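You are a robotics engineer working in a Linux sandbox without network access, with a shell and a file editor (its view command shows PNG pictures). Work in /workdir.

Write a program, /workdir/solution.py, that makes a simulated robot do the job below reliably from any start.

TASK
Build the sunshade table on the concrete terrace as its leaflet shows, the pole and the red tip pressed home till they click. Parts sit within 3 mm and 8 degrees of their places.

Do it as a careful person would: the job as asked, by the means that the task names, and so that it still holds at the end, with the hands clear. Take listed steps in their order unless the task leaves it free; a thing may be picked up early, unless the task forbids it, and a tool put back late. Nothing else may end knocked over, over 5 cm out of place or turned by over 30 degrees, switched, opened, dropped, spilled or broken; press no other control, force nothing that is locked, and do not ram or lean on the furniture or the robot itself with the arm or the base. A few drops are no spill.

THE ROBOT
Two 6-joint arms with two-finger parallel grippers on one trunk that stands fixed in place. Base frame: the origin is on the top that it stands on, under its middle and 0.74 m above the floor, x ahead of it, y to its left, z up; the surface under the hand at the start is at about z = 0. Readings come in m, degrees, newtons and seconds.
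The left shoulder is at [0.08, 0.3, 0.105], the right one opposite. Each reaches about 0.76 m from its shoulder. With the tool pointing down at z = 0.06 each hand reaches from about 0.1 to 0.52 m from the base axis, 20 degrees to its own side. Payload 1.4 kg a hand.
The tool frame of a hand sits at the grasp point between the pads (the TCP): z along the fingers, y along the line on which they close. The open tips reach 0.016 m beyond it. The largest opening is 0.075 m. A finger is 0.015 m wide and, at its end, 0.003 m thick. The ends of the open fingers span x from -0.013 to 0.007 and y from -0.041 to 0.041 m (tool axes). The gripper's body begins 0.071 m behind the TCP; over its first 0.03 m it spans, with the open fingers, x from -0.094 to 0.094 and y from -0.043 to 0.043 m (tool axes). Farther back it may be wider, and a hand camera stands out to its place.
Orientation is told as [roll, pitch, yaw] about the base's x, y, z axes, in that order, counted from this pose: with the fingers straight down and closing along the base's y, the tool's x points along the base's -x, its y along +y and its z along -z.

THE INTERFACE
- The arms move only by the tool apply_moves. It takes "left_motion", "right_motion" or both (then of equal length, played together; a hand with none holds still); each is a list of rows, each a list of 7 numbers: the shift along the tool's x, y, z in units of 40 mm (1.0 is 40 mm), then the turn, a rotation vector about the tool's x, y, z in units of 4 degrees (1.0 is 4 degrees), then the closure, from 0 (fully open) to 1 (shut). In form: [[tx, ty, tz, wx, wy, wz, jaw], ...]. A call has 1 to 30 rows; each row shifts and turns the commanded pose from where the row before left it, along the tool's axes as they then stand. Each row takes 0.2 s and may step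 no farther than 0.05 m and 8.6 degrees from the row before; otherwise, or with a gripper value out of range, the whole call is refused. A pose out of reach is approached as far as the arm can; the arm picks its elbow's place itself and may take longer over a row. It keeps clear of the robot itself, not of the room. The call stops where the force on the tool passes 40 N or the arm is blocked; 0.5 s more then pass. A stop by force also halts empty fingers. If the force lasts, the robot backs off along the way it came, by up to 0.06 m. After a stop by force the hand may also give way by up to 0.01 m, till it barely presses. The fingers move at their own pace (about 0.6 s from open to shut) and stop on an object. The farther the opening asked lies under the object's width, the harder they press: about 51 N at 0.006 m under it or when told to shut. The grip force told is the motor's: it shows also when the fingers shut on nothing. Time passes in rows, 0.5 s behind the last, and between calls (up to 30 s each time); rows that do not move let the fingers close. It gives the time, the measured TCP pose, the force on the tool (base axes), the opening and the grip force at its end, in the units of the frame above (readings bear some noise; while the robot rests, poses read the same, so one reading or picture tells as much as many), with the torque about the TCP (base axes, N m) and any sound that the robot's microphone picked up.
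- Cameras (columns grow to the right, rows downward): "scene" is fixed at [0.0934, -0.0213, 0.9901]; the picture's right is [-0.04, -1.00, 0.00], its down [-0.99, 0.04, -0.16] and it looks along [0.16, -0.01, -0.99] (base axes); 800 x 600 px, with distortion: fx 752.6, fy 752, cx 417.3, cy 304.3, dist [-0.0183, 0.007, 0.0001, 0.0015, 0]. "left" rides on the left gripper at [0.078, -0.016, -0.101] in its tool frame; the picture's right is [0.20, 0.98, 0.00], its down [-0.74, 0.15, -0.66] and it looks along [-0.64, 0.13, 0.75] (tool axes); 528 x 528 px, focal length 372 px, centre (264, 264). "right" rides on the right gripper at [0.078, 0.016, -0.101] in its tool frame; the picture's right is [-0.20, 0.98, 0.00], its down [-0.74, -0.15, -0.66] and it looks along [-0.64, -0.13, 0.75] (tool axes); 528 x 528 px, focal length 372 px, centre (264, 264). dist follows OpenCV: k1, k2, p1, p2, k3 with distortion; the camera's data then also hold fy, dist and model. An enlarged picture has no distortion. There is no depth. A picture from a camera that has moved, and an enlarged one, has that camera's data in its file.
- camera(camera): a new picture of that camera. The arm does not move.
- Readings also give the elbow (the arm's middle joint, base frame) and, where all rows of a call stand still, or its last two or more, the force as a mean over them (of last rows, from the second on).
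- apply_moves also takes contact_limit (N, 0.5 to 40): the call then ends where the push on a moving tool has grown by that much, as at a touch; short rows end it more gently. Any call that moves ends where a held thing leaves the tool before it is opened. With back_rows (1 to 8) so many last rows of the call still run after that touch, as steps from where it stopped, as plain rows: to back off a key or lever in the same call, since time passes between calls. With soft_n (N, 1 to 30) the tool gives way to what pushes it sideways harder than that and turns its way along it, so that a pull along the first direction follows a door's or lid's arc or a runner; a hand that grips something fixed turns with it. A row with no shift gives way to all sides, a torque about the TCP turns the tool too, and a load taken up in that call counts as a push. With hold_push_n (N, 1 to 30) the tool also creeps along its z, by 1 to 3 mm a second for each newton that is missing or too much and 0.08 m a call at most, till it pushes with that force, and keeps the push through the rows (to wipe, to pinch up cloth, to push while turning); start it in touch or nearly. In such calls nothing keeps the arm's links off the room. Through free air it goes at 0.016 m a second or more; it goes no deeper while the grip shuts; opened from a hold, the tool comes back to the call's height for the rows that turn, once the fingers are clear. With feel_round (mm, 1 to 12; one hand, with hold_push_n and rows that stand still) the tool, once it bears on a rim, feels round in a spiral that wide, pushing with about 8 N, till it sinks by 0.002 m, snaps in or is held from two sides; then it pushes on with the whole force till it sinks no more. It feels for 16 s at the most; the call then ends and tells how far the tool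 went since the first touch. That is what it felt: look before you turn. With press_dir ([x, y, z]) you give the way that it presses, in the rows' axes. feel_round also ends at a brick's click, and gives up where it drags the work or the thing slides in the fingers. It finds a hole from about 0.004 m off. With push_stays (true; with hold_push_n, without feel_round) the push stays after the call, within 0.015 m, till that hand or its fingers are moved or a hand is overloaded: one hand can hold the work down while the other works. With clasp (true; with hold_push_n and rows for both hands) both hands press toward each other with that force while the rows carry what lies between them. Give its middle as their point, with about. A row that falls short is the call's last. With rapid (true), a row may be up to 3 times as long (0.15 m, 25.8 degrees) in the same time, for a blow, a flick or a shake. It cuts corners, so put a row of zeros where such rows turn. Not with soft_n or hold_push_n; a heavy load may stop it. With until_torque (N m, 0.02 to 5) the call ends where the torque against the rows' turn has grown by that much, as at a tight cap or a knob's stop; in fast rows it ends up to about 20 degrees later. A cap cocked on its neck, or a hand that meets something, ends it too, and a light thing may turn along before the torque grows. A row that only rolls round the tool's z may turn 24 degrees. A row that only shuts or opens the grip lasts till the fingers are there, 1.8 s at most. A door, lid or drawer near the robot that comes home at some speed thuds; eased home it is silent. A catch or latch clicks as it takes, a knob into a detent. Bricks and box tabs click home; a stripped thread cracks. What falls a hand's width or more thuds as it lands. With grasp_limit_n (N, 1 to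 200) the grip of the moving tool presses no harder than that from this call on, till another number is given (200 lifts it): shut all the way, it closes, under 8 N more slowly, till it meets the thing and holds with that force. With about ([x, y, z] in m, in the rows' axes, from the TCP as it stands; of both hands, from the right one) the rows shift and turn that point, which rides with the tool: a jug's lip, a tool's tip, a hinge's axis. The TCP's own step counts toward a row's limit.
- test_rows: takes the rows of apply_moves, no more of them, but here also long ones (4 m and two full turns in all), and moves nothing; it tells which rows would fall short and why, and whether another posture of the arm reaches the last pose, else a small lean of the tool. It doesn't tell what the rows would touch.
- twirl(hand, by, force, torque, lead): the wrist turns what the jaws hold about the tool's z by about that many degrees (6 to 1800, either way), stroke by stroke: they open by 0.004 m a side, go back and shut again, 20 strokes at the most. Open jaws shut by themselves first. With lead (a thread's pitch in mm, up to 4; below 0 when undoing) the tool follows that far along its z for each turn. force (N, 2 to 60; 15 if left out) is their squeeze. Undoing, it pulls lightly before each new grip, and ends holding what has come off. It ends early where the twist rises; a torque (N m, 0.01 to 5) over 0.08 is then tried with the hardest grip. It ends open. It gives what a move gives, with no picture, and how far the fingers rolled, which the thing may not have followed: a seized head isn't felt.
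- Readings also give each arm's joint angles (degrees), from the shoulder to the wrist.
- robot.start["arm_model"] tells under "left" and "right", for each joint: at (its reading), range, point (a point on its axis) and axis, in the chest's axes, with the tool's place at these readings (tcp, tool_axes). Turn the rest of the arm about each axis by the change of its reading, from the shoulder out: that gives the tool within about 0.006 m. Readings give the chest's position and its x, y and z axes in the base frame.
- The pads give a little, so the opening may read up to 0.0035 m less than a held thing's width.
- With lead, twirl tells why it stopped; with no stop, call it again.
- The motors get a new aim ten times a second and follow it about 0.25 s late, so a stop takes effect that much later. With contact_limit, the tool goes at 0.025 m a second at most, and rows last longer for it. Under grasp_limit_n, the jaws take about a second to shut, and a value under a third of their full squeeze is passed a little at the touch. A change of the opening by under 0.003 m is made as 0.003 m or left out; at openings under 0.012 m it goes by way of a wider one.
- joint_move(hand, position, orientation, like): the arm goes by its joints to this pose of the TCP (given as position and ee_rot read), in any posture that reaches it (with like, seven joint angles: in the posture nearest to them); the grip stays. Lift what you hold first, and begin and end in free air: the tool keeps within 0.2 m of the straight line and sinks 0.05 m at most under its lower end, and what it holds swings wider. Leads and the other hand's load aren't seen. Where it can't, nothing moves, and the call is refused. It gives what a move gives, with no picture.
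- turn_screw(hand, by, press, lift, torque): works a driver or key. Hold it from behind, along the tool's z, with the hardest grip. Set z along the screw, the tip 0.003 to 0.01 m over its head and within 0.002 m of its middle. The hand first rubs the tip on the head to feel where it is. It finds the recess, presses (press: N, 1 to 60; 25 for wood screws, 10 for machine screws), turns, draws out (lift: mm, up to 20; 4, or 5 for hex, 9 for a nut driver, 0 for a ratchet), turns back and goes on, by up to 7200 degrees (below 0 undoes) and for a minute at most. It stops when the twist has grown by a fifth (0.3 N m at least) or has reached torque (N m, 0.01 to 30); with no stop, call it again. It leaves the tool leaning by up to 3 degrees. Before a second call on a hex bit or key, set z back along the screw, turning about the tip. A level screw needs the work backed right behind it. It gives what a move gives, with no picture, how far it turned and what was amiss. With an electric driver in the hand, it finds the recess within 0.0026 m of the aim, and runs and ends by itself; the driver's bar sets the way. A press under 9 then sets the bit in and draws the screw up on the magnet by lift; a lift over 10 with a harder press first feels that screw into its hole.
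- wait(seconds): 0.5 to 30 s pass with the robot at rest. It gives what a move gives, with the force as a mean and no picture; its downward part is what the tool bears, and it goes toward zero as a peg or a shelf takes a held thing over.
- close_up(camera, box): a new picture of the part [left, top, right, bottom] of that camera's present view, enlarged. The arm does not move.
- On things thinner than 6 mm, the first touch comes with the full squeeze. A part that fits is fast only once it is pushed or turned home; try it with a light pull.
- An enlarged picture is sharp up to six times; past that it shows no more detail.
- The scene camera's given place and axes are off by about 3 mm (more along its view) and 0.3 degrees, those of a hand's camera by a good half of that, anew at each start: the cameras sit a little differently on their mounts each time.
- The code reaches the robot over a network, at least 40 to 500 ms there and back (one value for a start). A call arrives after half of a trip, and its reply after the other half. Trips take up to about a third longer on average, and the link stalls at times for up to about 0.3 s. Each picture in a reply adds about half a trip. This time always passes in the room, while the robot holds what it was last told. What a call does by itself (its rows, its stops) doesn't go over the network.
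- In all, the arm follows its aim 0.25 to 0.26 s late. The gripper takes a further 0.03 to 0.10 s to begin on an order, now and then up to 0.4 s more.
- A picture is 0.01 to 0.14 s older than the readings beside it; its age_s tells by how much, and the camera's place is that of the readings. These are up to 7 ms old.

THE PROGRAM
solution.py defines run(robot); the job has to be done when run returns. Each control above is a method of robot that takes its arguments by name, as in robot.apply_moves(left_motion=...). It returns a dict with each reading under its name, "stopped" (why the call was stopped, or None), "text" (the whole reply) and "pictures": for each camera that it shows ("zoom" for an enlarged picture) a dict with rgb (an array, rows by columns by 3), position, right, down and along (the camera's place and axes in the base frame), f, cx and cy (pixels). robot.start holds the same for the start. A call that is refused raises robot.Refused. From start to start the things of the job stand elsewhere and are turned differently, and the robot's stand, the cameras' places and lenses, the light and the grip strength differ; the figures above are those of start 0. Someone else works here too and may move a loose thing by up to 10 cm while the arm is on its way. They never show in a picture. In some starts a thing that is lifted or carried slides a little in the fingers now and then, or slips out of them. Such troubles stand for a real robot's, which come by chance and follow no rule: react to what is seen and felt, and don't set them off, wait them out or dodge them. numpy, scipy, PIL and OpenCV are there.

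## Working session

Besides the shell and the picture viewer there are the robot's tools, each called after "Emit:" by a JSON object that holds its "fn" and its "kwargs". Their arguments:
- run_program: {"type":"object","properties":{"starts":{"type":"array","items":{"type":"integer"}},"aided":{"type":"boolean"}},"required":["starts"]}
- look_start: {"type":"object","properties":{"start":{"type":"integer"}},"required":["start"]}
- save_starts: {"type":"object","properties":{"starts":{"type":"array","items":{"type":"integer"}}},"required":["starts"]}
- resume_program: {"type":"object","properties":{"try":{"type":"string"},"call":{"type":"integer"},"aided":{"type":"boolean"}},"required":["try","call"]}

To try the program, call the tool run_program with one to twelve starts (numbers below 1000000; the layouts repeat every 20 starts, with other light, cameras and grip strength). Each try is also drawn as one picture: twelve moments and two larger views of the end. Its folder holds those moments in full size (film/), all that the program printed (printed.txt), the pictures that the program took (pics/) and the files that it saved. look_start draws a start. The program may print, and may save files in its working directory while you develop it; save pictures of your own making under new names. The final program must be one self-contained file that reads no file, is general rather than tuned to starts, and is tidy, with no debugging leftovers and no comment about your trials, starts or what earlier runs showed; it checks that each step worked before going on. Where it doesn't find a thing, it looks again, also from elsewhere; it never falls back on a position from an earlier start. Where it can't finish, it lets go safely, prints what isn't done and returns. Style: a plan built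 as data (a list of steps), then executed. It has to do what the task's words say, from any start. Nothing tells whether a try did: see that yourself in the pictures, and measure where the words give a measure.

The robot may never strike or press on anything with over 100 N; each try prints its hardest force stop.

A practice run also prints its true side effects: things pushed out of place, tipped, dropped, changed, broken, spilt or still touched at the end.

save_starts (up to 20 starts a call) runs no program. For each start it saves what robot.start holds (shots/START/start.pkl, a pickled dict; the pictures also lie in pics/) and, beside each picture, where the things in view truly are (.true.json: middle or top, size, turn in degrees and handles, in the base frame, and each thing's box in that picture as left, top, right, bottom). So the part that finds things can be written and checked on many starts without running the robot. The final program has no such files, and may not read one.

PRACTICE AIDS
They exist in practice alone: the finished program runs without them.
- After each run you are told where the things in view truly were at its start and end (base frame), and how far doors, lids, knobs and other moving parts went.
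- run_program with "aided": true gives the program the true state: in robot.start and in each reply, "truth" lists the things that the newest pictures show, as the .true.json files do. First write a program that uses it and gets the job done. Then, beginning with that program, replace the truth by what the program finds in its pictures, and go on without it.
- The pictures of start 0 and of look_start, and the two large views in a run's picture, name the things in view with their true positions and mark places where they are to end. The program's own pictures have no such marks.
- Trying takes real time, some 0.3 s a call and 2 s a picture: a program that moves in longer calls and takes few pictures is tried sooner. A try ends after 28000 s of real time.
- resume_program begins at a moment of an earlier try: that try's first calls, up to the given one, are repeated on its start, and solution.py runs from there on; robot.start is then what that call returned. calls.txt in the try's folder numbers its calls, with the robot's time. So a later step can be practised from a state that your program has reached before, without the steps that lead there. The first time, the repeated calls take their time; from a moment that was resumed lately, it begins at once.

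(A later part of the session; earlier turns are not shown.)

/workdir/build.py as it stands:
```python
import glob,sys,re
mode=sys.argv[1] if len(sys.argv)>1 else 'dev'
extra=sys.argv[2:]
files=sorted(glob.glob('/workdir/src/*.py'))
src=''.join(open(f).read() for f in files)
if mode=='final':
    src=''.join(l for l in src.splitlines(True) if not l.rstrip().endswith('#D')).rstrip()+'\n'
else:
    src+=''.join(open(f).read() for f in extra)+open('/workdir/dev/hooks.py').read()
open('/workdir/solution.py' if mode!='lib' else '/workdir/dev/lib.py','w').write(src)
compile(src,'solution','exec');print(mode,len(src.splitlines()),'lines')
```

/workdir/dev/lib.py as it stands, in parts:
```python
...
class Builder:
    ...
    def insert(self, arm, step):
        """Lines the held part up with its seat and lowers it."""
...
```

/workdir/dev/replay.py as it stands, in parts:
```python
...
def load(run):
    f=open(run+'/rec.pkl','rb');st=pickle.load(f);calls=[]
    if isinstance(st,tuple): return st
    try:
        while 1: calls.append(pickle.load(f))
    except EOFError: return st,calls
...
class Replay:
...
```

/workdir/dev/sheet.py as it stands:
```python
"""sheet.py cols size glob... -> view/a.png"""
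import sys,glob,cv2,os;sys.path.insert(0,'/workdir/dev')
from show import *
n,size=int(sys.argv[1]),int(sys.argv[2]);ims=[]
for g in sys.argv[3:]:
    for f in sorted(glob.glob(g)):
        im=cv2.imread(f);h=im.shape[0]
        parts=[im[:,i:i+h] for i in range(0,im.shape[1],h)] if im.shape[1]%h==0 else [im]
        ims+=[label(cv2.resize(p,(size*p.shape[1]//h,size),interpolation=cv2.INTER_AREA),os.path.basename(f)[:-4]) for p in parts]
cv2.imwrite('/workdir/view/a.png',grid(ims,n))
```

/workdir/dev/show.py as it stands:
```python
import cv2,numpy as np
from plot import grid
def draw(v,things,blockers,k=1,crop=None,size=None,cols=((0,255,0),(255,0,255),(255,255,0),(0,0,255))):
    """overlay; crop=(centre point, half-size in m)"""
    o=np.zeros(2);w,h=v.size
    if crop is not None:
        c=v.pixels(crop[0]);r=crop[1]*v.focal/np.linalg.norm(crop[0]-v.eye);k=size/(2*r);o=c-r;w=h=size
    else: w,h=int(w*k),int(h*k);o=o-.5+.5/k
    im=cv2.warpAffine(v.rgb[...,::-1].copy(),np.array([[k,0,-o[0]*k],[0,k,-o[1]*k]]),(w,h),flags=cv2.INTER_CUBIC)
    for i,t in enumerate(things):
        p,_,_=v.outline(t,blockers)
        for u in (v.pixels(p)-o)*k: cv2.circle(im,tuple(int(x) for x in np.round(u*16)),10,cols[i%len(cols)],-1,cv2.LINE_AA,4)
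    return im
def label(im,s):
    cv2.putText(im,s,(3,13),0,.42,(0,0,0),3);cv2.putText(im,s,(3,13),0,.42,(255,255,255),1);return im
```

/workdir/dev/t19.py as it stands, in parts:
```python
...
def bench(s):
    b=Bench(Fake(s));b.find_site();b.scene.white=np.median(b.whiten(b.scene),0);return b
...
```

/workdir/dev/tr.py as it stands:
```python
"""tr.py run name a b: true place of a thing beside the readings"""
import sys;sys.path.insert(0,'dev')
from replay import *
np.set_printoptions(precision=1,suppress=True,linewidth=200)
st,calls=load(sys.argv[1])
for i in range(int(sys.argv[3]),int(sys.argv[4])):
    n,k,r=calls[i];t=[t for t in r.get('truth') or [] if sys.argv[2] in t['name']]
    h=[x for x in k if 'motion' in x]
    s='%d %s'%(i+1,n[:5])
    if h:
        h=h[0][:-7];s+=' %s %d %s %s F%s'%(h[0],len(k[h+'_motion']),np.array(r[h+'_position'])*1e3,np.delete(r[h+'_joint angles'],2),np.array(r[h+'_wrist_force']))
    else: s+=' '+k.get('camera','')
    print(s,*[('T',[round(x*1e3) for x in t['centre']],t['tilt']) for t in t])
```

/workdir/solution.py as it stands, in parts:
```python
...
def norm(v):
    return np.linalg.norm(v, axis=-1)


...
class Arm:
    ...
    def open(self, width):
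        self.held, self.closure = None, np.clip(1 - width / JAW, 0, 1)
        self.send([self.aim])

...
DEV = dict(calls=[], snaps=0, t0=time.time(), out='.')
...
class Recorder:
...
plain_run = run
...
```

```bash
cd /workdir && python3 dev/sheet.py 4 400 runs/020_start17/snap/0007* runs/020_start17/snap/0069* runs/020_start17/snap/0074* runs/020_start17/snap/0075* runs/020_start17/snap/0080* runs/020_start17/snap/0085* runs/020_start17/snap/0100* runs/020_start17/snap/0593*; grep -v "TEXT" runs/020_start17/log.txt | sed -n '50,66p' | cut -c1-150
```

```text
[89 56s]   MISSING small canopy
[94 57s]   MISSING small canopy
[100 60s]   support small canopy 0.30 0.24 119
[100 60s]   MISSING small canopy
[104 61s]   MISSING small canopy
[110 61s]   MISSING small canopy
[113 61s]   MISSING small canopy
[119 63s]   MISSING small canopy
[122 63s]   MISSING small canopy
[126 63s]   MISSING small canopy
[130 65s]   MISSING small canopy
[132 68s] plan stool right 0.6
[132 69s] plan stool None inf
[132 73s]   via [ 206.3 -177.3   17.8] [-0.3  0.9  0.1] right 11.7, onward 7.5
[137 74s]   relook [-0.3  0.2 -0.1]
[137 74s]   support stool 0.95 0.90 128
[147 74s]   gripped right width 27.0 of 28.0 left -0.9
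```

View /workdir/view/a.png

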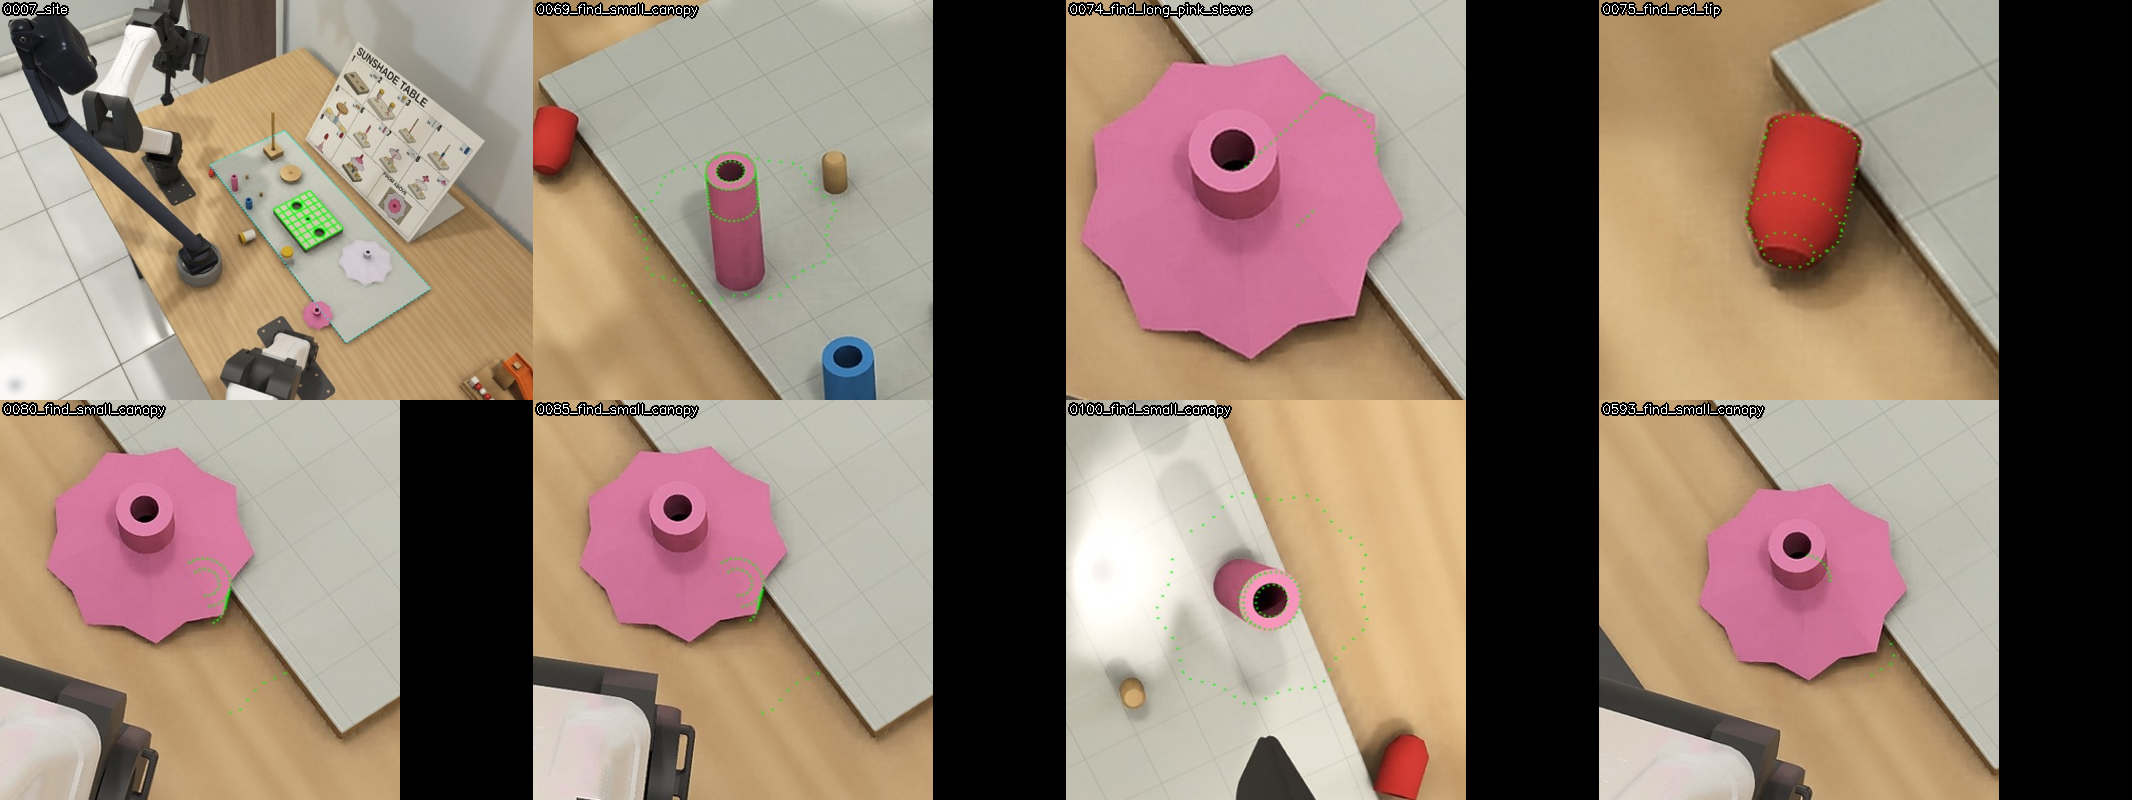

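```bash
cd /workdir && f(){ grep -v "joints allow.*None$" $1 | cut -c1-260; }; grep "reach" runs/020_start10/log.txt | cut -c1-260; echo; for s in 1 11; do echo "--- $s"; f runs/020_start$s/log.txt | sed -n '/===== red tip/,$p' | grep -v "  support"; done; python3 - <<'E'
import sys;sys.path.insert(0,'dev')
from replay import *
st,calls=load('runs/020_start19');last=None
for i,c in enumerate(calls):
    for t in c[2].get('truth') or []:
        if t['name']=='large canopy' and t['centre']!=last: print(i+1,c[0],t['centre'],t['tilt']);last=t['centre']
E
```

```text
[597 122s] TEXT ["left hand out of reach, approached as far as the arm can: row 14 (row 14: the arm can't take that pose from this posture; short by 0.016 m and 3.0 degrees)", "left joints allow a turn about the tool's z of: [0.0, 0.0]"] None
[597 122s] TROUBLE the left arm was stopped: out of reach

--- 1
[687 158s] ===== red tip onto the pole
[691 159s] terrace [0.1 0.1 0. ] 0.0 deg 0.99 149
[691 160s] plan red tip left 19.6
[695 169s]   relook [-0.9  2.  -0. ]
[703 169s]   gripped left width 13.3 of 14.0 left -0.7
[708 170s]   in hand [ 0.2 -0.1 -1.4] [ 0.2  6.9 -0.2] width 13.3
[712 171s]   in hand [ 0.3 -0.  -0.4] [ 0.1 -0.2 -0.2] width 13.3
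[715 172s]   line up [ 0.7 -0.  12.3] tilt [-1.2  0.6] drift [ 1.   0.5 -0.2] ways [-163.1  -97.4] [[88, 92], [60, 77]]
[753 172s]   measured [-0.1 -0.1  6.2] tilt [-0.1 -1.2] turn 0.2
[753 173s]   entered, left 2.6
[758 173s]   lowered, left 5.6 drop 0 lever 130
[782 177s]   measured [ 0.2  1.  -1.6] tilt [ 0.4 -0.2] turn -0.0
[784 180s]   measured [-3.6 -0.2 -2. ] tilt [-0. -0.] turn -0.0
[786 183s]   measured [-1.2  0.8 -0.8] tilt [ 0.1 -0. ] turn -0.0
[790 183s] terrace [ 0.8 -0.1  0. ] -0.0 deg 0.99 150
[791 185s]   at red tip [-133.2   20.8    7. ] tilt 89.1 err [-0.3 -0.4 -0. ] true tilt 90
[791 185s] TROUBLE the red tip is not seen at its seat
[793 185s] ===== red tip onto the pole
[795 185s] terrace [-0.  0.  0.] -0.0 deg 0.98 152
[795 186s] plan red tip None inf
[795 188s]   via [ 250.1 -163.6   13. ] [0.9 0.3 0. ] right 64.7, onward 60.0
[795 189s]   via [ 263.6 -169.9   13. ] [-0.3  0.9  0. ] right 38.3, onward 35.8
[795 189s]   via [ 268.  -166.7   13. ] [-0.8  0.6  0. ] right 26.5, onward 23.6
[795 197s]   via [ 268.  -266.7   13. ] [-0.8  0.6  0. ] right 25.9, onward 23.3
[795 198s]   via [ 256.4 -250.1   13. ] [ 0.3 -0.9  0. ] right 25.8, onward 23.3
[800 200s]   relook [-0.5  0.  -0.1]
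[810 200s]   gripped right width 13.3 of 14.0 left 0.8
[823 200s]   in hand [-0.1  0.2  0.2] [ 0.   0.2 -0.4] width 13.3
[825 201s]   in hand [ 0.1  0.  -0.3] [-0.   3.   0.1] width 13.3
[850 202s] terrace [ 0. -0.  0.] 0.0 deg 0.98 152
[850 203s] plan red tip right 19.3
[853 214s]   relook [-2.1  2.2  0.2]
[859 214s]   gripped right width 13.3 of 14.0 left -0.5
[863 215s]   in hand [ 0.1  0.4 -1.5] [-0.2  6.8  0.2] width 13.3
[870 216s]   in hand [ 0.4  0.1 -0.5] [-0.1 -0.1  0.2] width 13.3
[872 219s]   line up [ 1.8  1.4 11.7] tilt [-0.1 -0.6] drift [ 0.   0.3 -0.3] ways [-75.6 171.3] [[92, 86], [69, 60]]
[906 219s]   wriggled from 3.0 to [ 0.6 -0.1 -3.7]
[918 219s]   wriggled from 3.7 to [ 1.  -0.5 -3.1]
[935 220s]   measured [ 0.3 -0.1  5.3] tilt [-0.8  0.1] turn -0.1
[935 220s]   entered, left 2.1
[939 220s]   lowered, left 4.6 drop 0 lever 123
[959 220s]   TRUE red tip [  0.   0. 158.] {'yaw': -96.0, 'tilt': 1} terrace [332. -29.  15.] {'yaw': -90.0, 'tilt': 0}
--- 11
[814 201s] ===== red tip onto the pole
[819 202s] terrace [-0.1 -0.   0. ] 0.0 deg 0.98 241
[819 204s] plan red tip left 40.1
[819 213s]   via [298.2 269.7  13. ] [0.2 1.  0. ] left 37.3, onward 22.5
[819 214s]   via [303.6 270.1  13. ] [-0.3  0.9  0. ] left 36.9, onward 22.6
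[822 226s]   relook [1.5 0.1 0. ]
[843 227s]   gripped left width 13.2 of 14.0 left 0.1
[849 227s]   in hand [0.1 0.9 0.1] [-0.   1.1 -0.1] width 13.2
[851 228s]   in hand [-0.2  0.1  0.2] [-0.  -0.1 -0. ] width 13.2
[872 228s] terrace [ 0. -0.  0.] -0.0 deg 0.98 241
[872 230s] plan red tip left 18.6
[876 240s]   relook [ 2.  -1.1 -0.1]
[884 240s]   gripped left width 13.2 of 14.0 left -0.5
[890 241s]   in hand [-0.4  0.9  0.2] [-0.1  1.7  0.2] width 13.2
[894 242s]   in hand [ 0.5  0.1 -0.6] [ 0.   5.9 -0. ] width 13.2
[897 245s]   line up [-0.7  1.1 12.6] tilt [-1.7 -5.1] drift [-1.1 -2.7  0.4] ways [  78.1 -172.9] [[85, 69], [49, 74]]
[927 245s]   wriggled from 3.8 to [-0.1  1.7 -4.3]
[948 245s]   wriggled from 3.9 to [-1.   0.  -2.9]
[966 245s]   wriggled from 3.8 to [-0.7 -0.3 -1.8]
[978 246s]   measured [-3.   0.6  2.5] tilt [ 0.2 -0.5] turn -0.2
[978 246s]   entered, left 1.6
[978 246s] TROUBLE the red tip has not found its way in
[982 246s] ===== red tip onto the pole
[987 248s] terrace [-0.5 -0.4  0. ] -0.0 deg 0.99 241
[992 249s]   in hand [-2.7  0.8  4. ] [-0.1 -9.3  0.2] width 13.2
[996 253s]   line up [-2.  -4.  12.6] tilt [ 3.3 10.9] drift [0.1 2.4 0.4] ways [  77.  -167.3] [[87, 80], [72, 94]]
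[1029 253s]   wriggled from 3.2 to [-0.7  1.2 -3.4]
[1050 253s]   wriggled from 3.5 to [-1.   0.2 -3.6]
[1061 253s]   wriggled from 3.8 to [ 0.   0.9 -1.7]
[1071 254s]   measured [-2.2  0.7  4.8] tilt [-3.2 -0.9] turn 0.2
[1071 254s]   entered, left 1.4
[1077 254s]   lowered, left 3.9 drop -0 lever 97
[1096 254s]   TRUE red tip [  1.   0. 158.] {'yaw': 59.0, 'tilt': 5} terrace [330.  20.  15.] {'yaw': -90.0, 'tilt': 0}
1 apply_moves [0.38, -0.247, 0.027] 0
119 apply_moves [0.349, -0.221, 0.027] 0
```

```bash
cd /workdir && for s in 1 3 4 7 9 10 11 13 16; do echo "--- $s"; grep -h "press" runs/020_start$s/trace.txt | tail -9 | cut -c1-100; grep -h "lever" runs/020_start$s/log.txt | tail -2; done
```

```text
--- 1
[767] press 18 [317.3 -37.9 167.5] [-0.5 -0.5 17.2]
[768] press 21 [316.4 -36.6 166.3] [-1.2  0.2 17.9]
[769] press 24 [315.2 -36.6 165.2] [-1.7  0.9 20. ]
[770] press 27 [277.8 -31.4 102.4] [-1.   0.3  9.6]
[943] press 3 [335.4 -41.3 166.8] [-1.   0.8  0.8]
[944] press 6 [335.7 -41.9 165.9] [-1.1  0.2  4.5]
[945] press 9 [335.8 -42.5 164.7] [-0.9  1.4  6. ]
[946] press 12 [336.1 -42.7 163.1] [-0.7  0.   8.6]
[947] press 15 [336.7 -43.2 158.5] [-1.2  1.7 11.5]
[758 173s]   lowered, left 5.6 drop 0 lever 130
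[939 220s]   lowered, left 4.6 drop 0 lever 123
--- 3
[269] press 12 [325.   23.7 145.1] [ 1.5 -0.6 11. ]
[270] press 15 [324.6  24.7 144.4] [-1.2 -1.  12.9]
[271] press 18 [324.8  24.5 143.1] [ 0.6 -2.3 15.9]
[794] press 3 [330.2  28.2 169.4] [-1.   0.2  2.4]
[795] press 6 [330.2  29.2 168.1] [-1.8 -0.6  3.5]
[796] press 9 [330.3  29.5 167.3] [-1.5  0.5  6.9]
[797] press 12 [330.5  29.9 166.5] [-0.8 -1.1  7.5]
[798] press 15 [330.6  30.7 164.9] [-0.1 -1.3 11.6]
[799] press 18 [331.   31.4 160.7] [-0.3 -1.  13.2]
[654 158s]   lowered, left 0.1 drop 0 lever 50
[790 204s]   lowered, left 2.5 drop 0 lever 125
--- 4
[282] press 15 [332.2 -24.3 144.2] [ 0.1  0.7 13.6]
[283] press 18 [331.7 -23.6 143.6] [ 0.   0.6 16.7]
[284] press 21 [331.8 -24.6 142.3] [-0.5 -0.1 19.7]
[835] press 3 [340.3 -17.1 166.9] [ 0.4 -0.4  1.6]
[836] press 6 [340.4 -16.1 166. ] [-0.6  0.   5.1]
[837] press 9 [340.4 -15.6 165. ] [-1.1 -1.1  5.6]
[838] press 12 [340.2 -15.2 163. ] [-0.8 -1.4  9.9]
[839] press 15 [339.8 -14.8 162. ] [-0.5 -1.2 12. ]
[840] press 18 [340.1 -13.8 158.1] [-1.7 -1.1 13.5]
[698 162s]   lowered, left -0.4 drop 0 lever 47
[831 198s]   lowered, left 6.2 drop 0 lever 123
--- 7
[262] press 15 [232.5  20.6 147.8] [-1.  -0.5 12.9]
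[263] press 18 [232.7  20.8 147.3] [-1.2  0.1 14.3]
[264] press 21 [232.7  20.8 146.2] [-0.9  0.7 15.1]
[785] press 3 [238.1  27.8 167.9] [-0.7  0.8  3.9]
[786] press 6 [238.7  28.2 166.6] [-0.5 -0.2  4.8]
[787] press 9 [239.   28.7 165.4] [-2.  -1.3  5.9]
[788] press 12 [239.3  28.8 164.1] [-0.9  0.1 10.1]
[789] press 15 [239.6  29.1 163.1] [-1.5 -0.7 11.9]
[790] press 18 [239.9  29.4 159.2] [-1.6 -2.  14.5]
[671 136s]   lowered, left -0.0 drop 0 lever 42
[781 175s]   lowered, left 5.4 drop 0 lever 118
--- 9
[303] press 18 [327.6 -22.3 146.5] [-0.5  0.1 15.8]
[304] press 21 [327.6 -21.9 146. ] [-1.5 -0.2 18.9]
[305] press 24 [327.7 -21.7 145.4] [-1.3  0.6 21.7]
[306] press 27 [327.2 -21.5 142.8] [-0.9  0.4 22.5]
[973] press 3 [334.7 -36.7 169.2] [ 0.6 -0.2  3.4]
[974] press 6 [335.  -37.6 167.5] [ 0.  -0.2  5.4]
[975] press 9 [335.8 -38.9 165.5] [-1.7  1.   6.5]
[976] press 12 [335.6 -39.2 163.6] [0.9 0.7 9.4]
[977] press 15 [335.8 -40.1 159. ] [-0.4  2.5 11. ]
[808 184s]   lowered, left 0.8 drop 0 lever 51
[969 234s]   lowered, left 5.8 drop 0 lever 116
--- 10
[282] press 9 [ 359.6 -108.1  146. ] [0.2 0.5 6.5]
[283] press 12 [ 359.2 -108.2  145.6] [-1.3 -0.4  8.8]
[284] press 15 [ 359.  -108.2  145.1] [-0.6  0.  13. ]
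[285] press 18 [ 359.  -108.2  143.9] [-0.9  1.4 13.3]
[923] press 3 [ 362.1 -120.6  166.1] [-2.3  0.7  2.9]
[924] press 6 [ 362.1 -121.   165.4] [-0.3  0.2  3.5]
[925] press 9 [ 362.  -121.9  164.4] [ 0.6 -0.3  6.7]
[926] press 12 [ 362.4 -122.   162.6] [ 0.8 -0.4  9.2]
[927] press 15 [ 362.5 -123.3  158.1] [-0.8  1.2 11.7]
[798 157s]   lowered, left 0.9 drop 0 lever 55
[919 204s]   lowered, left 3.3 drop 0 lever 128
--- 11
[378] press 6 [326.3  29.8 151.7] [-0.8 -0.7  5.9]
[379] press 9 [325.8  30.3 151.1] [-0.3  0.3  9.1]
[380] press 12 [326.4  30.4 150.1] [ 1.  -0.4 11. ]
[1081] press 3 [332.6  33.3 169.5] [ 1.2 -0.6  3.9]
[1082] press 6 [332.7  34.1 168.6] [ 1.  -0.4  6.6]
[1083] press 9 [332.7  34.6 167.7] [ 0.2 -0.5  8.2]
[1084] press 12 [332.7  34.9 166.9] [ 1.2 -0.8 11.4]
[1085] press 15 [332.   35.4 165.8] [ 0.3 -0.8 12.8]
[1086] press 18 [332.5  35.8 161.7] [ 0.4 -3.  12.3]
[806 195s]   lowered, left 0.6 drop 0 lever 56
[1077 254s]   lowered, left 3.9 drop -0 lever 97
--- 13
[268] press 3 [325.6 -76.  150. ] [-0.5  0.7  4.1]
[269] press 6 [325.  -75.9 149.5] [ 0.1 -0.5  8.5]
[270] press 9 [324.1 -75.2 148.5] [ 0.3 -0.5 11.9]
[271] press 12 [323.7 -75.2 146.7] [ 1.1 -1.4 13.8]
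[764] press 3 [333.3 -69.9 166.7] [ 1.2 -1.5  3.7]
[765] press 6 [332.9 -68.8 164.8] [ 0.7 -0.6  4.5]
[766] press 9 [332.2 -68.2 163.7] [ 2.  -1.3  9.5]
[767] press 12 [331.9 -67.3 160.8] [ 1.3 -3.5  8.2]
[768] press 15 [331.8 -66.7 157.6] [-0.3 -2.1 12.4]
[672 146s]   lowered, left 0.0 drop 0 lever 44
[760 167s]   lowered, left 5.4 drop 0 lever 129
--- 16
[244] press 9 [332.1  24.3 146.6] [-0.1 -0.6  9.9]
[245] press 12 [331.7  24.7 146.2] [-0.3  0.8 11.8]
[246] press 15 [331.6  24.9 145.8] [ 0.7 -0.1 14.8]
[247] press 18 [331.3  25.3 144.4] [-0.5 -0.2 15.7]
[802] press 3 [335.5  30.3 166.4] [ 0.9 -0.6  4.8]
[803] press 6 [335.9  30.8 165.4] [-0.2  0.1  6. ]
[804] press 9 [335.9  31.2 164.3] [-0.9 -0.3  8.2]
[805] press 12 [335.5  31.8 162.7] [-0.7 -0.5 11.1]
[806] press 15 [335.6  31.7 158.9] [ 0.4 -1.  14.3]
[619 154s]   lowered, left 0.1 drop 0 lever 48
[798 211s]   lowered, left 3.7 drop 0 lever 116
```

```bash
cd /workdir && python3 dev/tr.py runs/020_start1 tip 710 773 | cut -c1-170; python3 dev/tr.py runs/020_start1 pole 714 771 | awk '{print $1,$(NF-4),$(NF-3),$(NF-2),$(NF-1),$NF}' | uniq -f1; python3 dev/sheet.py 2 420 runs/020_start1/snap/0715* runs/020_start1/snap/0753* runs/020_start1/snap/0708* runs/020_start1/snap/0695*
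```

```text
711 apply l 1 [320.3 -28.7 179.9] [ 67.1  18.1  80.8  61.8 144.7  66.5] F[-0.9  1.5 -0.9] ('T', [331, -30, 180], 7)
712 close left ('T', [331, -30, 180], 7)
713 apply r 26 [ 352.9 -106.   199.1] [ 10.3  16.2  84.5  76.2  24.7 -43.7] F[-1.7  1.2 -0.6] ('T', [331, -30, 180], 7)
714 close right ('T', [331, -30, 180], 7)
715 close right ('T', [331, -30, 180], 7)
716 apply l 1 [319.4 -29.  179. ] [ 67.   18.4  80.1  62.6 143.7  66.3] F[-0.5  1.8  0.1] ('T', [329, -31, 179], 6)
717 apply l 1 [319.4 -29.5 180.1] [ 67.   18.5  79.8  62.7 143.6  66.1] F[-0.1  1.  -0.5] ('T', [329, -32, 180], 6)
718 apply l 1 [320.  -28.5 180. ] [ 66.9  18.5  79.8  62.7 143.5  65.6] F[0.4 0.2 0.1] ('T', [329, -32, 180], 6)
719 apply l 1 [320.5 -28.2 179.8] [ 66.7  18.5  79.8  62.7 143.5  65.3] F[-0.6 -1.3  0.2] ('T', [329, -31, 180], 6)
720 apply l 1 [322.1 -28.  179.2] [ 66.5  18.5  79.8  62.5 143.2  65.4] F[-0.2 -1.  -0.8] ('T', [331, -31, 179], 6)
721 apply l 1 [322.  -28.  179.2] [ 66.5  18.5  79.8  62.5 143.2  65.4] F[ 0.4 -1.   0.6] ('T', [331, -31, 179], 6)
722 apply l 1 [321.3 -26.9 173.2] [ 66.5  18.4  81.1  61.7 143.2  65.4] F[ 0.4 -1.2 -0.1] ('T', [330, -29, 173], 6)
723 apply l 1 [320.7 -27.  172.8] [ 66.6  18.5  81.2  61.7 143.2  65.7] F[-0.7 -0.9 -0.7] ('T', [330, -29, 173], 6)
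724 apply l 1 [320.5 -27.3 172.7] [ 66.6  18.5  81.2  61.7 143.2  65.8] F[-0.3 -1.1 -0.2] ('T', [330, -29, 173], 6)
725 apply l 1 [320.4 -27.3 172.8] [ 66.6  18.5  81.2  61.7 143.2  65.8] F[ 0.3 -0.2 -0.4] ('T', [330, -29, 173], 6)
726 apply l 1 [320.3 -27.5 172.7] [ 66.7  18.5  81.2  61.7 143.2  65.9] F[ 1.7 -0.8 -0.4] ('T', [330, -30, 172], 6)
727 apply l 1 [320.2 -27.5 172.7] [ 66.7  18.5  81.2  61.7 143.2  65.9] F[0.9 0.2 0.6] ('T', [330, -30, 172], 6)
728 apply l 1 [320.2 -27.5 172.6] [ 66.7  18.5  81.2  61.7 143.2  65.9] F[-0.4 -0.5  0.2] ('T', [330, -30, 172], 6)
729 apply l 1 [320.3 -27.5 172.6] [ 66.7  18.5  81.2  61.7 143.2  65.9] F[-0.1  0.5 -0.5] ('T', [330, -30, 172], 6)
730 apply l 1 [319.9 -28.1 172.3] [ 66.7  18.5  81.2  61.6 143.2  66. ] F[ 0.1  1.  -0.5] ('T', [330, -30, 172], 6)
731 apply l 1 [320.5 -29.5 172.2] [ 66.7  18.5  81.3  61.2 143.2  66.1] F[-0.4 -0.7  1. ] ('T', [331, -31, 172], 6)
732 apply l 1 [320.3 -28.9 171.3] [ 66.7  18.5  81.5  61.2 143.2  66.1] F[0.5 0.  0.7] ('T', [330, -31, 171], 6)
733 apply l 1 [320.  -28.9 168.8] [ 66.7  18.5  82.   60.7 143.2  66.1] F[-0.1 -0.3  1.1] ('T', [330, -31, 169], 6)
734 apply l 1 [319.6 -29.  167. ] [ 66.8  18.5  82.4  60.4 143.2  66.2] F[-1.1  0.4  1.9] ('T', [330, -30, 167], 5)
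735 apply l 1 [320.2 -28.7 165.4] [ 66.7  18.5  82.8  60.1 143.3  66.2] F[-1.5 -0.8  2.5] ('T', [330, -30, 165], 5)
736 apply l 1 [320.5 -28.6 165.1] [ 66.8  18.5  83.   59.8 143.6  66.2] F[-1.   0.5  3.9] ('T', [330, -30, 165], 5)
737 apply l 1 [320.1 -28.4 165.1] [ 66.9  18.2  83.5  59.4 143.7  66.2] F[-0.7 -0.4  3. ] ('T', [330, -30, 165], 6)
738 apply l 1 [320.4 -28.4 164.6] [ 66.9  18.2  83.7  59.1 143.9  66.3] F[-0.8 -0.5  3.1] ('T', [330, -30, 165], 6)
739 apply l 1 [320.1 -28.3 164.5] [ 67.   18.2  83.8  59.1 144.2  66.3] F[-0.9 -1.   3.1] ('T', [330, -30, 165], 6)
740 apply l 1 [320.3 -28.4 164.4] [ 67.   18.1  84.   58.8 144.3  66.3] F[-1.3 -1.   3.5] ('T', [330, -30, 165], 6)
741 apply l 1 [320.  -28.2 164.3] [ 67.1  18.1  84.1  58.8 144.4  66.4] F[-1.  -0.4  2.9] ('T', [330, -30, 165], 6)
742 apply l 1 [320.6 -28.1 163.9] [ 67.1  18.   84.4  58.4 144.5  66.4] F[-1.4 -0.5  4.8] ('T', [330, -30, 164], 6)
743 apply l 1 [320.4 -28.2 163.8] [ 67.1  18.   84.4  58.5 144.5  66.4] F[-0.8  0.5  3.3] ('T', [330, -30, 164], 6)
744 apply l 1 [320.6 -27.9 163.7] [ 67.   18.1  84.4  58.5 144.5  66.4] F[-1.2  0.5  2.3] ('T', [330, -30, 164], 6)
745 apply l 1 [320.4 -28.1 163.6] [ 67.1  18.1  84.4  58.5 144.5  66.4] F[-1.5  0.2  2.3] ('T', [330, -30, 164], 6)
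746 apply l 1 [320.2 -28.  163.6] [ 67.   18.1  84.3  58.7 144.3  66.4] F[0.1 1.1 1.7] ('T', [329, -30, 164], 6)
747 apply l 1 [320.1 -28.2 163.5] [ 67.1  18.2  84.1  58.9 144.3  66.4] F[-0.2  2.   1.9] ('T', [330, -30, 164], 6)
748 apply l 1 [319.6 -28.7 163.4] [ 67.1  18.3  84.   59.  144.3  66.5] F[-0.6  0.8  3.5] ('T', [330, -30, 164], 6)
749 apply l 1 [319.4 -28.9 163.3] [ 67.2  18.3  84.   59.  144.3  66.5] F[-0.7  0.7  3.7] ('T', [330, -31, 164], 6)
750 apply l 4 [319.5 -28.9 163.3] [ 67.2  18.3  84.   59.  144.3  66.5] F[0.3 0.8 3.7] ('T', [330, -31, 164], 6)
751 apply l 1 [321.1 -27.9 164.3] [ 67.   18.2  84.1  58.8 144.6  66.2] F[-2.3  0.2  1.7] ('T', [330, -30, 165], 6)
752 close right ('T', [330, -30, 165], 6)
753 close right ('T', [330, -30, 165], 6)
754 apply l 1 [322.  -27.8 163.5] [ 67.1  18.1  84.7  57.9 145.1  65.9] F[-2.4 -0.7  4.4] ('T', [330, -31, 164], 7)
755 apply l 4 [321.9 -27.8 163.5] [ 67.1  18.1  84.7  57.9 145.1  65.9] F[-2.3 -0.8  4.5] ('T', [330, -31, 164], 7)
756 apply l 1 [320.6 -28.8 165. ] [ 67.3  17.9  84.7  57.8 145.1  65.9] F[-1.1  0.3  2.8] ('T', [330, -31, 165], 7)
757 apply l 4 [320.3 -29.  165. ] [ 67.3  17.9  84.7  57.9 145.1  65.9] F[-1.4 -0.2  1.6] ('T', [330, -31, 165], 7)
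758 apply l 1 [319.7 -29.1 166.8] [ 67.5  17.6  84.7  57.9 145.1  66.1] F[-0.9  1.3 -0.5] ('T', [330, -31, 167], 7)
759 apply l 1 [319.6 -29.2 166.8] [ 67.5  17.6  84.7  57.8 145.2  66.1] F[-0.8  0.3  0.6] ('T', [330, -31, 167], 7)
760 apply l 4 [320.1 -30.7 167.2] [ 67.5  17.6  84.7  57.5 145.2  66.1] F[0.1 0.  0.5] ('T', [330, -32, 168], 7)
761 apply l 1 [320.8 -32.4 168.3] [ 67.5  17.5  84.7  56.9 145.2  66.1] F[ 0.3 -0.4  0. ] ('T', [331, -34, 168], 7)
762 apply l 4 [319.9 -34.4 167.2] [ 67.6  17.6  84.7  56.6 144.8  66.3] F[0.3 0.6 2.2] ('T', [330, -36, 168], 7)
763 apply l 4 [319.3 -34.2 166.4] [ 67.6  17.5  84.9  56.7 144.5  66.2] F[1.3 1.2 3.1] ('T', [330, -36, 168], 7)
764 apply l 4 [318.1 -34.4 165.6] [ 67.7  17.6  85.   56.6 144.3  66. ] F[-0.2  0.6  6.5] ('T', [330, -36, 168], 7)
765 apply l 4 [317.6 -33.9 165.1] [ 67.7  17.3  85.4  56.3 144.3  66. ] F[-0.3 -0.5 11.1] ('T', [329, -35, 168], 7)
766 apply l 4 [317.7 -32.7 164.1] [ 67.6  17.3  85.6  56.4 144.2  65.8] F[-0.5  0.2 13.2] ('T', [328, -35, 168], 7)
767 apply l 4 [317.  -32.3 163.6] [ 67.7  17.3  85.6  56.7 144.1  65.8] F[-0.5 -0.5 17.2] ('T', [328, -35, 167], 7)
768 apply l 4 [315.9 -31.1 162.4] [ 67.7  17.2  85.8  56.8 144.   65.7] F[-1.2  0.2 17.9] ('T', [327, -35, 167], 7)
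769 apply l 4 [314.6 -31.1 161.3] [ 67.8  17.2  86.   56.9 144.   65.7] F[-1.7  0.9 20. ] ('T', [326, -35, 167], 7)
770 apply l 4 [275.6 -25.5  99.9] [ 68.7  21.3  88.6  61.8 132.5  66.3] F[-1.   0.3  9.6] ('T', [287, -31, 108], 140)
771 apply l 4 [275.  -23.7  99.1] [ 68.5  21.3  88.6  62.3 132.1  66.3] F[-1.2 -0.7  8. ] ('T', [286, -29, 107], 139)
772 apply l 2 [275.3 -22.9 100.7] [ 68.5  21.2  88.4  62.6 132.2  66.3] F[-1.9 -0.3  4.2] ('T', [285, -28, 108], 139)
773 apply l 4 [275.4 -22.8 100.8] [ 68.5  21.2  88.4  62.6 132.2  66.3] F[-1.   0.6  3.9] ('T', [285, -28, 108], 139)
715 ('T', [330, -30, 84], 0)
734 ('T', [331, -30, 84], 0)
```

View /workdir/view/a.png

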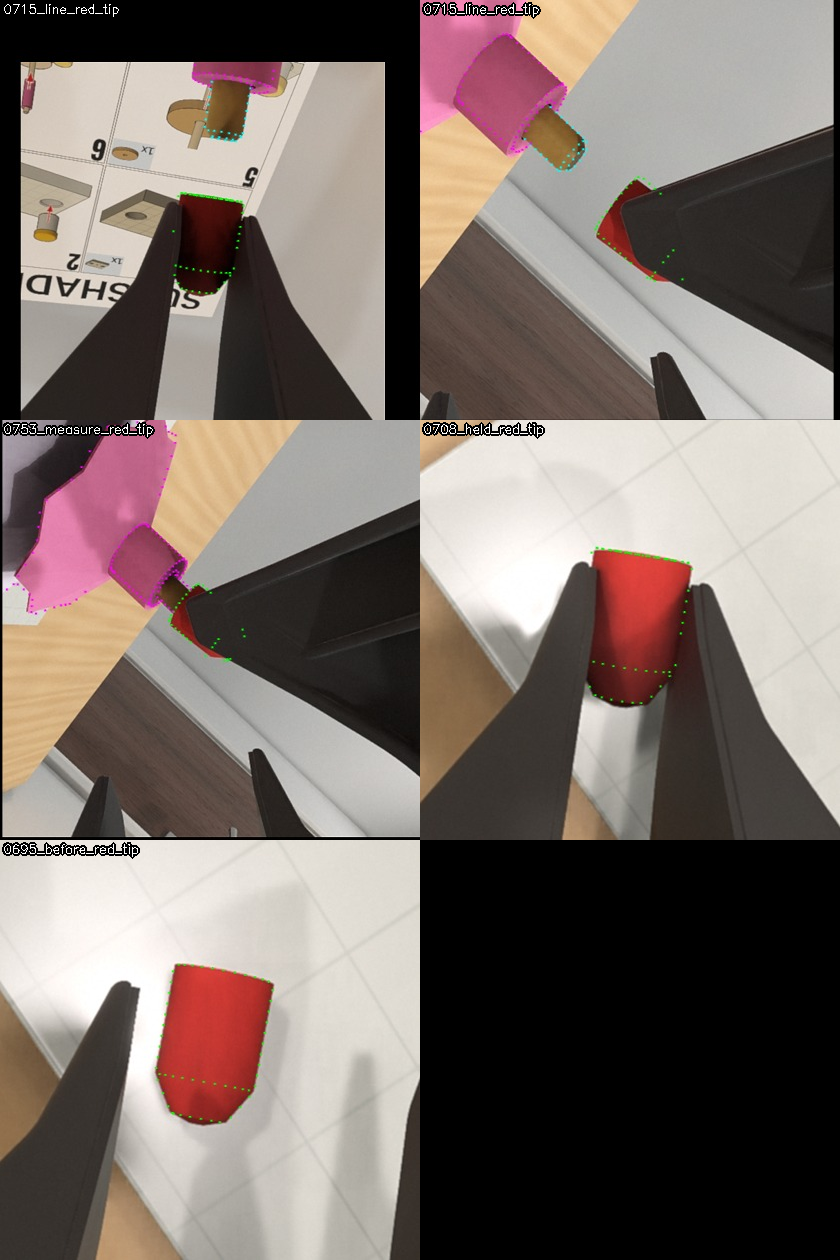

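```bash
cd /workdir && cat > dev/snapshot.py <<'E'
"""snapshot.py RUN...: replays a try with its own source and pickles the builder at chosen moments into RUN/state/"""
import sys,os,pickle,importlib.util,io
sys.path.insert(0,'/workdir/dev')
from replay import *
def constants(m):
    c={}
    for k,v in vars(m).items():
        if k.isupper() and isinstance(v,(m.Box,m.Lathe,m.Kind)): c[k]=v
        if isinstance(v,m.Kind): c[k+'.shape']=v.shape
    for i,s in enumerate(m.PLAN): c['PLAN%d'%i]=s
    return c
def dump(m,obj,path):
    ids={id(v):k for k,v in constants(m).items()}
    class P(pickle.Pickler):
        def persistent_id(s,o):
            if isinstance(o,m.Recorder): return 'robot'
            if isinstance(o,type) and o.__module__==m.__name__: return 'class '+o.__name__
            if isinstance(o,m.View): o.maps={}
            return ids.get(id(o))
    with open(path,'wb') as f: P(f,2).dump(obj)
def restore(m,path,robot):
    c=constants(m)
    class U(pickle.Unpickler):
        def persistent_load(s,k): return robot if k=='robot' else getattr(m,k[6:]) if k.startswith('class ') else c[k]
    return U(open(path,'rb')).load()
if __name__=='__main__':
  for run in sys.argv[1:]:
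    spec=importlib.util.spec_from_file_location('old',run+'/solution.py');m=importlib.util.module_from_spec(spec);sys.modules['old']=m;spec.loader.exec_module(m)
    m.log=m.trace=m.snap=lambda *a:None;m.DEV['out']='/tmp';os.makedirs(run+'/state',exist_ok=True);B=[]
    def hook(cls,name):
        f=getattr(cls,name)
        def g(self,*a):
            if name=='attempt': B[:]=[self]
            scene=B[0].bench.scene;tone=scene.tone;rgb=scene.rgb;scene.tone=scene.rgb=None
            dump(m,(B[0],a),'%s/state/%04d_%s.pkl'%(run,len(m.DEV['calls']),name));scene.tone,scene.rgb=tone,rgb
            return f(self,*a)
        setattr(cls,name,g)
    hook(m.Builder,'attempt');hook(m.Builder,'insert');hook(m.Gauge,'in_fingers');hook(m.Gauge,'line_up');hook(m.Gauge,'measure');hook(m.Gauge,'before_grip')
    try: m.plain_run(m.Recorder(Replay(run)))
    except End as e: print(e)
    print(run,len(m.DEV['calls']),flush=True)
E
export OMP_NUM_THREADS=1 OPENBLAS_NUM_THREADS=1
(nohup python3 dev/snapshot.py runs/020_start{1,9,3,7,13,19} > /tmp/a.txt 2>&1 &) ; (nohup python3 dev/snapshot.py runs/020_start{11,4,10,16,6} > /tmp/b.txt 2>&1 &)
cat > dev/jumps.py <<'E'
"""jumps.py RUN...: things that moved with no hand near, and true tilts"""
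import sys;sys.path.insert(0,'dev')
from replay import *
for run in sys.argv[1:]:
    st,calls=load(run);last={};pos={}
    for i,c in enumerate(calls):
        r=c[2]
        for h in('left','right'):
            if h+'_position' in r: pos[h]=np.array(r[h+'_position'])
        names=[t['name'] for t in r.get('truth') or []]
        for t in r.get('truth') or []:
            if names.count(t['name'])>1 or t['name']=='toy stool': continue
            p=np.array(t['centre']);l=last.get(t['name'])
            if l is not None and np.linalg.norm(p-l[0])>.008 and i-l[1]<3 and min(np.linalg.norm(p-x) for x in pos.values())>.075: print(run,i+1,r.get('t'),c[0],t['name'],l[0],p,{h:x.round(2).tolist() for h,x in pos.items()})
            last[t['name']]=p,i
E
python3 dev/jumps.py runs/020_start* | cut -c1-220; grep -v "joints allow" runs/020_start19/log.txt | grep -A12 "^\[8[0-9] " | tail -14 | cut -c1-150
```

```text
runs/020_start1 777 1231.8 apply_moves sunshade tip [ 0.284 -0.025  0.109] [ 0.198 -0.009  0.007] {'left': [0.27, -0.02, 0.1], 'right': [0.35, -0.1, 0.2]}
runs/020_start13 212 382.1 apply_moves bamboo pole [0.384 0.162 0.113] [ 0.329 -0.072  0.116] {'left': [0.33, -0.09, 0.19], 'right': [0.29, -0.49, 0.2]}
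runs/020_start19 119 286.0 apply_moves large canopy [ 0.38  -0.247  0.027] [ 0.349 -0.221  0.027] {'left': [0.2, 0.41, 0.2], 'right': [-0.07, -0.66, 0.13]}
[82 56s]   support stool 0.80 0.72 121
[88 56s]   gripped right width 26.6 of 28.0 left 0.1
[93 57s]   support stool 0.89 0.51 112
[93 57s]   in hand [-0.5 -0.3  0. ] [ 0.   1.2 -0.1] width 26.6
[96 58s]   support stool 0.96 0.81 113
[96 58s]   in hand [ 0.2  0.1 -0.2] [-0.   0.1  0.1] width 26.6
[122 60s] terrace [0.  0.1 0. ] -0.0 deg 0.99 490
[122 60s] gone large canopy 0.04 0.55 217
[123 61s]   support large canopy 0.69 0.98 218
[123 61s]   at large canopy [  18.  -139.6   28.5] tilt 0.0 err [-1.3  1.4  1.5] true tilt 0
[123 62s] plan stool None inf
[123 63s]   via [ 256.8 -318.2   17.8] [0.2 1.  0.1] right 13.2, onward 9.1
[123 65s]   via [ 263.2 -281.8   17.8] [-0.2 -1.   0.1] right 13.1, onward 6.4
[123 66s]   via [ 416.8 -358.2   17.8] [0.2 1.  0.1] right 10.7, onward 6.7
```

```bash
cd /workdir && for s in 9 11 17; do grep -v "joints allow" runs/020_start$s/log.txt | grep -B5 -A9 "two sides" | grep "line up\|TROUBLE" | cut -c1-220; echo; done
```

```text
[346 105s]   line up [-0.7  0.7 12.1] tilt [-0.1 -0.1] drift [0.  0.6 1.1] ways [-110.4] [[100, 0], [83, 82]]
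[349 106s]   line up [-1.3 -0.8 12.9] tilt [ 0. -0.] drift [-0.5 -0.9  1.7] ways [-110.4 -100.2] [[100, 0], [81, 82], [98, 86]]
[352 107s]   line up [-1.3 -1.  13. ] tilt [0.  0.1] drift [-0.6 -1.   1.8] ways [-110.4 -100.2 -110. ] [[100, 0], [81, 83], [98, 86], [80, 82]]
[353 107s]   line up [-1.3 -1.1 13.1] tilt [0.  0.1] drift [-0.6 -1.1  1.9] ways [-110.3 -100.2 -110.  -110. ] [[100, 0], [81, 83], [98, 86], [81, 81], [80, 88]]
[353 107s] TROUBLE the short blue sleeve and its seat are not seen from two sides
[369 110s]   line up [-1.4 -0.7 13.4] tilt [-0.1 -0.1] drift [-0.2  0.3  0.7] ways [-101.] [[100, 0], [85, 88]]
[372 110s]   line up [-1.6 -1.8 13.7] tilt [-0.2 -0. ] drift [-0.4 -0.7  1. ] ways [-101.  -120.1] [[100, 0], [83, 83], [92, 85]]
[373 111s]   line up [-1.6 -1.8 13.7] tilt [-0.2 -0.1] drift [-0.4 -0.7  1.1] ways [-101.  -120.1 -120.1] [[100, 0], [83, 87], [94, 85], [92, 85]]
[376 111s]   line up [-1.6 -1.8 13.7] tilt [-0.2 -0.2] drift [-0.4 -0.8  1. ] ways [-101.  -120.1 -120.1 -101.9] [[100, 0], [83, 83], [93, 85], [92, 85], [87, 89]]
[376 111s] TROUBLE the short blue sleeve and its seat are not seen from two sides

[427 124s]   line up [-1.8 -0.7 13.6] tilt [1.3 1.1] drift [-1.1  0.6  1. ] ways [-96.2] [[94, 0], [90, 86]]
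[430 128s]   line up [-1.9 -0.9  9.3] tilt [1.4 0.8] drift [-1.2  0.3 -3.3] ways [-155.4] [[95, 0], [22, 86], [97, 66]]
[435 130s]   line up [-1.9 -1.  13.6] tilt [1.4 1.1] drift [-1.2  0.3  0.9] ways [-96.2 -87.8] [[94, 0], [90, 82], [34, 66], [87, 89]]
[438 131s]   line up [-1.9 -0.9 13.6] tilt [1.5 1.1] drift [-1.2  0.4  0.9] ways [ -96.2 -113. ] [[94, 0], [90, 82], [32, 63], [100, 81], [93, 78]]
[438 131s] TROUBLE the short blue sleeve and its seat are not seen from two sides
[454 135s]   line up [-0.8 -0.3 13.7] tilt [-0.   0.3] drift [-0.8  0.6  0.9] ways [-90.6] [[95, 0], [91, 93]]
[457 135s]   line up [-0.3  1.3 13.7] tilt [-0.   0.1] drift [-0.3  2.1  0.9] ways [-119.1] [[95, 0], [0, 100], [95, 85]]
[460 136s]   line up [-0.8  0.4 13.7] tilt [0.1 0.6] drift [-0.8  1.5  1. ] ways [ -90.6 -119.1  -99.7] [[97, 0], [90, 93], [95, 81], [94, 93]]

[331 112s]   line up [ 3.7  3.1 10.9] tilt [-1.2  2.3] drift [ 0.5 10.8 -0.4] ways [] [[72, 43], [42, 97]]
[333 113s]   line up [ 3.1  9.3 10.2] tilt [-1.3  1.9] drift [ 0.5 15.8 -0.7] ways [] [[70, 35], [20, 94], [28, 99]]
[336 114s]   line up [ 3.   8.9 10.8] tilt [-1.4  2.1] drift [ 0.4 15.2 -0.7] ways [-142.5] [[72, 40], [31, 94], [37, 98], [55, 96]]
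[339 115s]   line up [-0.2 11.4  9.6] tilt [-1.1  1.5] drift [-2.4 16.4 -1.3] ways [-97.7] [[69, 13], [41, 94], [14, 97], [19, 96], [63, 99]]
[339 115s] TROUBLE the bamboo pole and its seat are not seen from two sides
[354 125s]   line up [-1.9 11.6 12.1] tilt [ 1.7 -3.4] drift [ 0.5  5.8 -0.2] ways [ 117.3 -158.3] [[66, 51], [100, 98]]
```

```bash
cd /workdir && grep -v "joints allow" runs/020_start17/log.txt | sed -n '/===== pole/,/===== short/p' | cut -c1-200 | head -40; python3 dev/tr.py runs/020_start17 pole 324 356 | cut -c1-150 | awk 'NR%3==1'; python3 dev/sheet.py 1 330 runs/020_start17/snap/0339_line* runs/020_start17/snap/0354_line* runs/020_start9/snap/0353_line*
```

```text
[299 103s] ===== pole into the terrace
[304 104s] terrace [-0. -0.  0.] -0.0 deg 0.98 440
[305 105s]   support small canopy 0.58 0.38 143
[306 106s]   support small canopy 0.31 0.61 48
[306 106s]   MISSING small canopy
[306 107s] plan bamboo pole left 4.6
[310 107s]   relook [ 1.3 -0.7 -0.4]
[310 107s]   support bamboo pole 0.66 0.90 198
[317 108s]   gripped left width 6.7 of 8.0 left 0.8
[324 108s]   support bamboo pole 0.71 0.79 190
[324 108s]   in hand [-0.5  0.7  0.3] [-0.2 -2.5  0.1] width 6.7
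[328 110s]   support bamboo pole 0.69 0.86 194
[328 110s]   support bamboo pole 0.71 0.88 193
[328 110s]   in hand [-1.1  0.2  1. ] [-0.5 -3.   0.2] width 6.7
[331 112s]   line up [ 3.7  3.1 10.9] tilt [-1.2  2.3] drift [ 0.5 10.8 -0.4] ways [] [[72, 43], [42, 97]]
[333 113s]   line up [ 3.1  9.3 10.2] tilt [-1.3  1.9] drift [ 0.5 15.8 -0.7] ways [] [[70, 35], [20, 94], [28, 99]]
[336 114s]   line up [ 3.   8.9 10.8] tilt [-1.4  2.1] drift [ 0.4 15.2 -0.7] ways [-142.5] [[72, 40], [31, 94], [37, 98], [55, 96]]
[339 115s]   line up [-0.2 11.4  9.6] tilt [-1.1  1.5] drift [-2.4 16.4 -1.3] ways [-97.7] [[69, 13], [41, 94], [14, 97], [19, 96], [63, 99]]
[339 115s] TROUBLE the bamboo pole and its seat are not seen from two sides
[342 115s] ===== pole into the terrace
[347 121s] terrace [-0. -0.  0.] 0.0 deg 0.98 440
[350 124s]   support bamboo pole 0.79 0.86 192
[350 124s]   in hand [-0.  -0.  -0.8] [ 0.4  2.3 -0.1] width 6.7
[354 125s]   line up [-1.9 11.6 12.1] tilt [ 1.7 -3.4] drift [ 0.5  5.8 -0.2] ways [ 117.3 -158.3] [[66, 51], [100, 98]]
[398 126s]   measured [-1.   1.5  5.3] tilt [-0.5 -0.8] turn 0.1
[398 126s]   support bamboo pole 1.00 1.00 128
[398 126s]   entered, left -0.5
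[399 126s]   lowered, left 0.0 drop 0 lever 47
[416 126s]   TRUE bamboo pole [ 0.  0. 84.] {'yaw': 43.0, 'tilt': 0} terrace [280. -30.  15.] {'yaw': -90.0, 'tilt': 0}
[416 126s] ===== short sleeve onto the pole
325 apply r 4 [-262.4 -570.5  112.3] [-140.    29.    70.2   65.4   90.1    0.1] F[ 1.   0.7 -0.2] ('T', [334, 212, 114], 1)
328 close left ('T', [279, -26, 110], 2)
331 close right ('T', [279, -27, 111], 2)
334 apply r 7 [ 224.4 -116.6  101.3] [ 25.2 -41.1 152.   22.3  64.   35.4] F[ 1.4 -0.8  0.8] ('T', [279, -27, 111], 2)
337 apply r 11 [308. -96.  84.] [ 18.1  19.  103.   59.4  40.8 -17.5] F[-0.6 -0.2 -0.3] ('T', [279, -27, 111], 2)
340 apply l 3 [281.6 -34.1 181.9] [ 56.3  21.5  65.6  73.4  83.8 -23.2] F[-1.3  0.1 -0.6] ('T', [279, -28, 111], 2)
343 apply l 26 [198.4 413.3 195.9] [-39.2 -41.6 118.9  66.   90.1   0.1] F[-0.1 -0.6  0.7] ('T', [219, 418, 129], 14)
346 apply r 8 [-261.6 -573.2  116.6] [-139.5   28.6   69.9   65.4   90.4    0.4] F[-0.5 -0.4  0.1] ('T', [219, 418, 128], 14)
349 apply l 1 [281.1 -31.6 182.2] [ 56.6  22.2  64.5  74.3  87.2 -13.3] F[0.1 0.7 0.1] ('T', [278, -24, 111], 4)
352 apply r 14 [214.9 -93.1 104.5] [ 45.3 -40.9 148.3  26.6  90.7  58.8] F[ 1.  -0.1  0.8] ('T', [277, -24, 111], 4)
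355 apply l 1 [280.1 -35.7 176.5] [ 56.7  19.7  69.7  69.1  86.4 -13.3] F[ 1.  -2.5  1.4] ('T', [277, -30, 104], 2)
```

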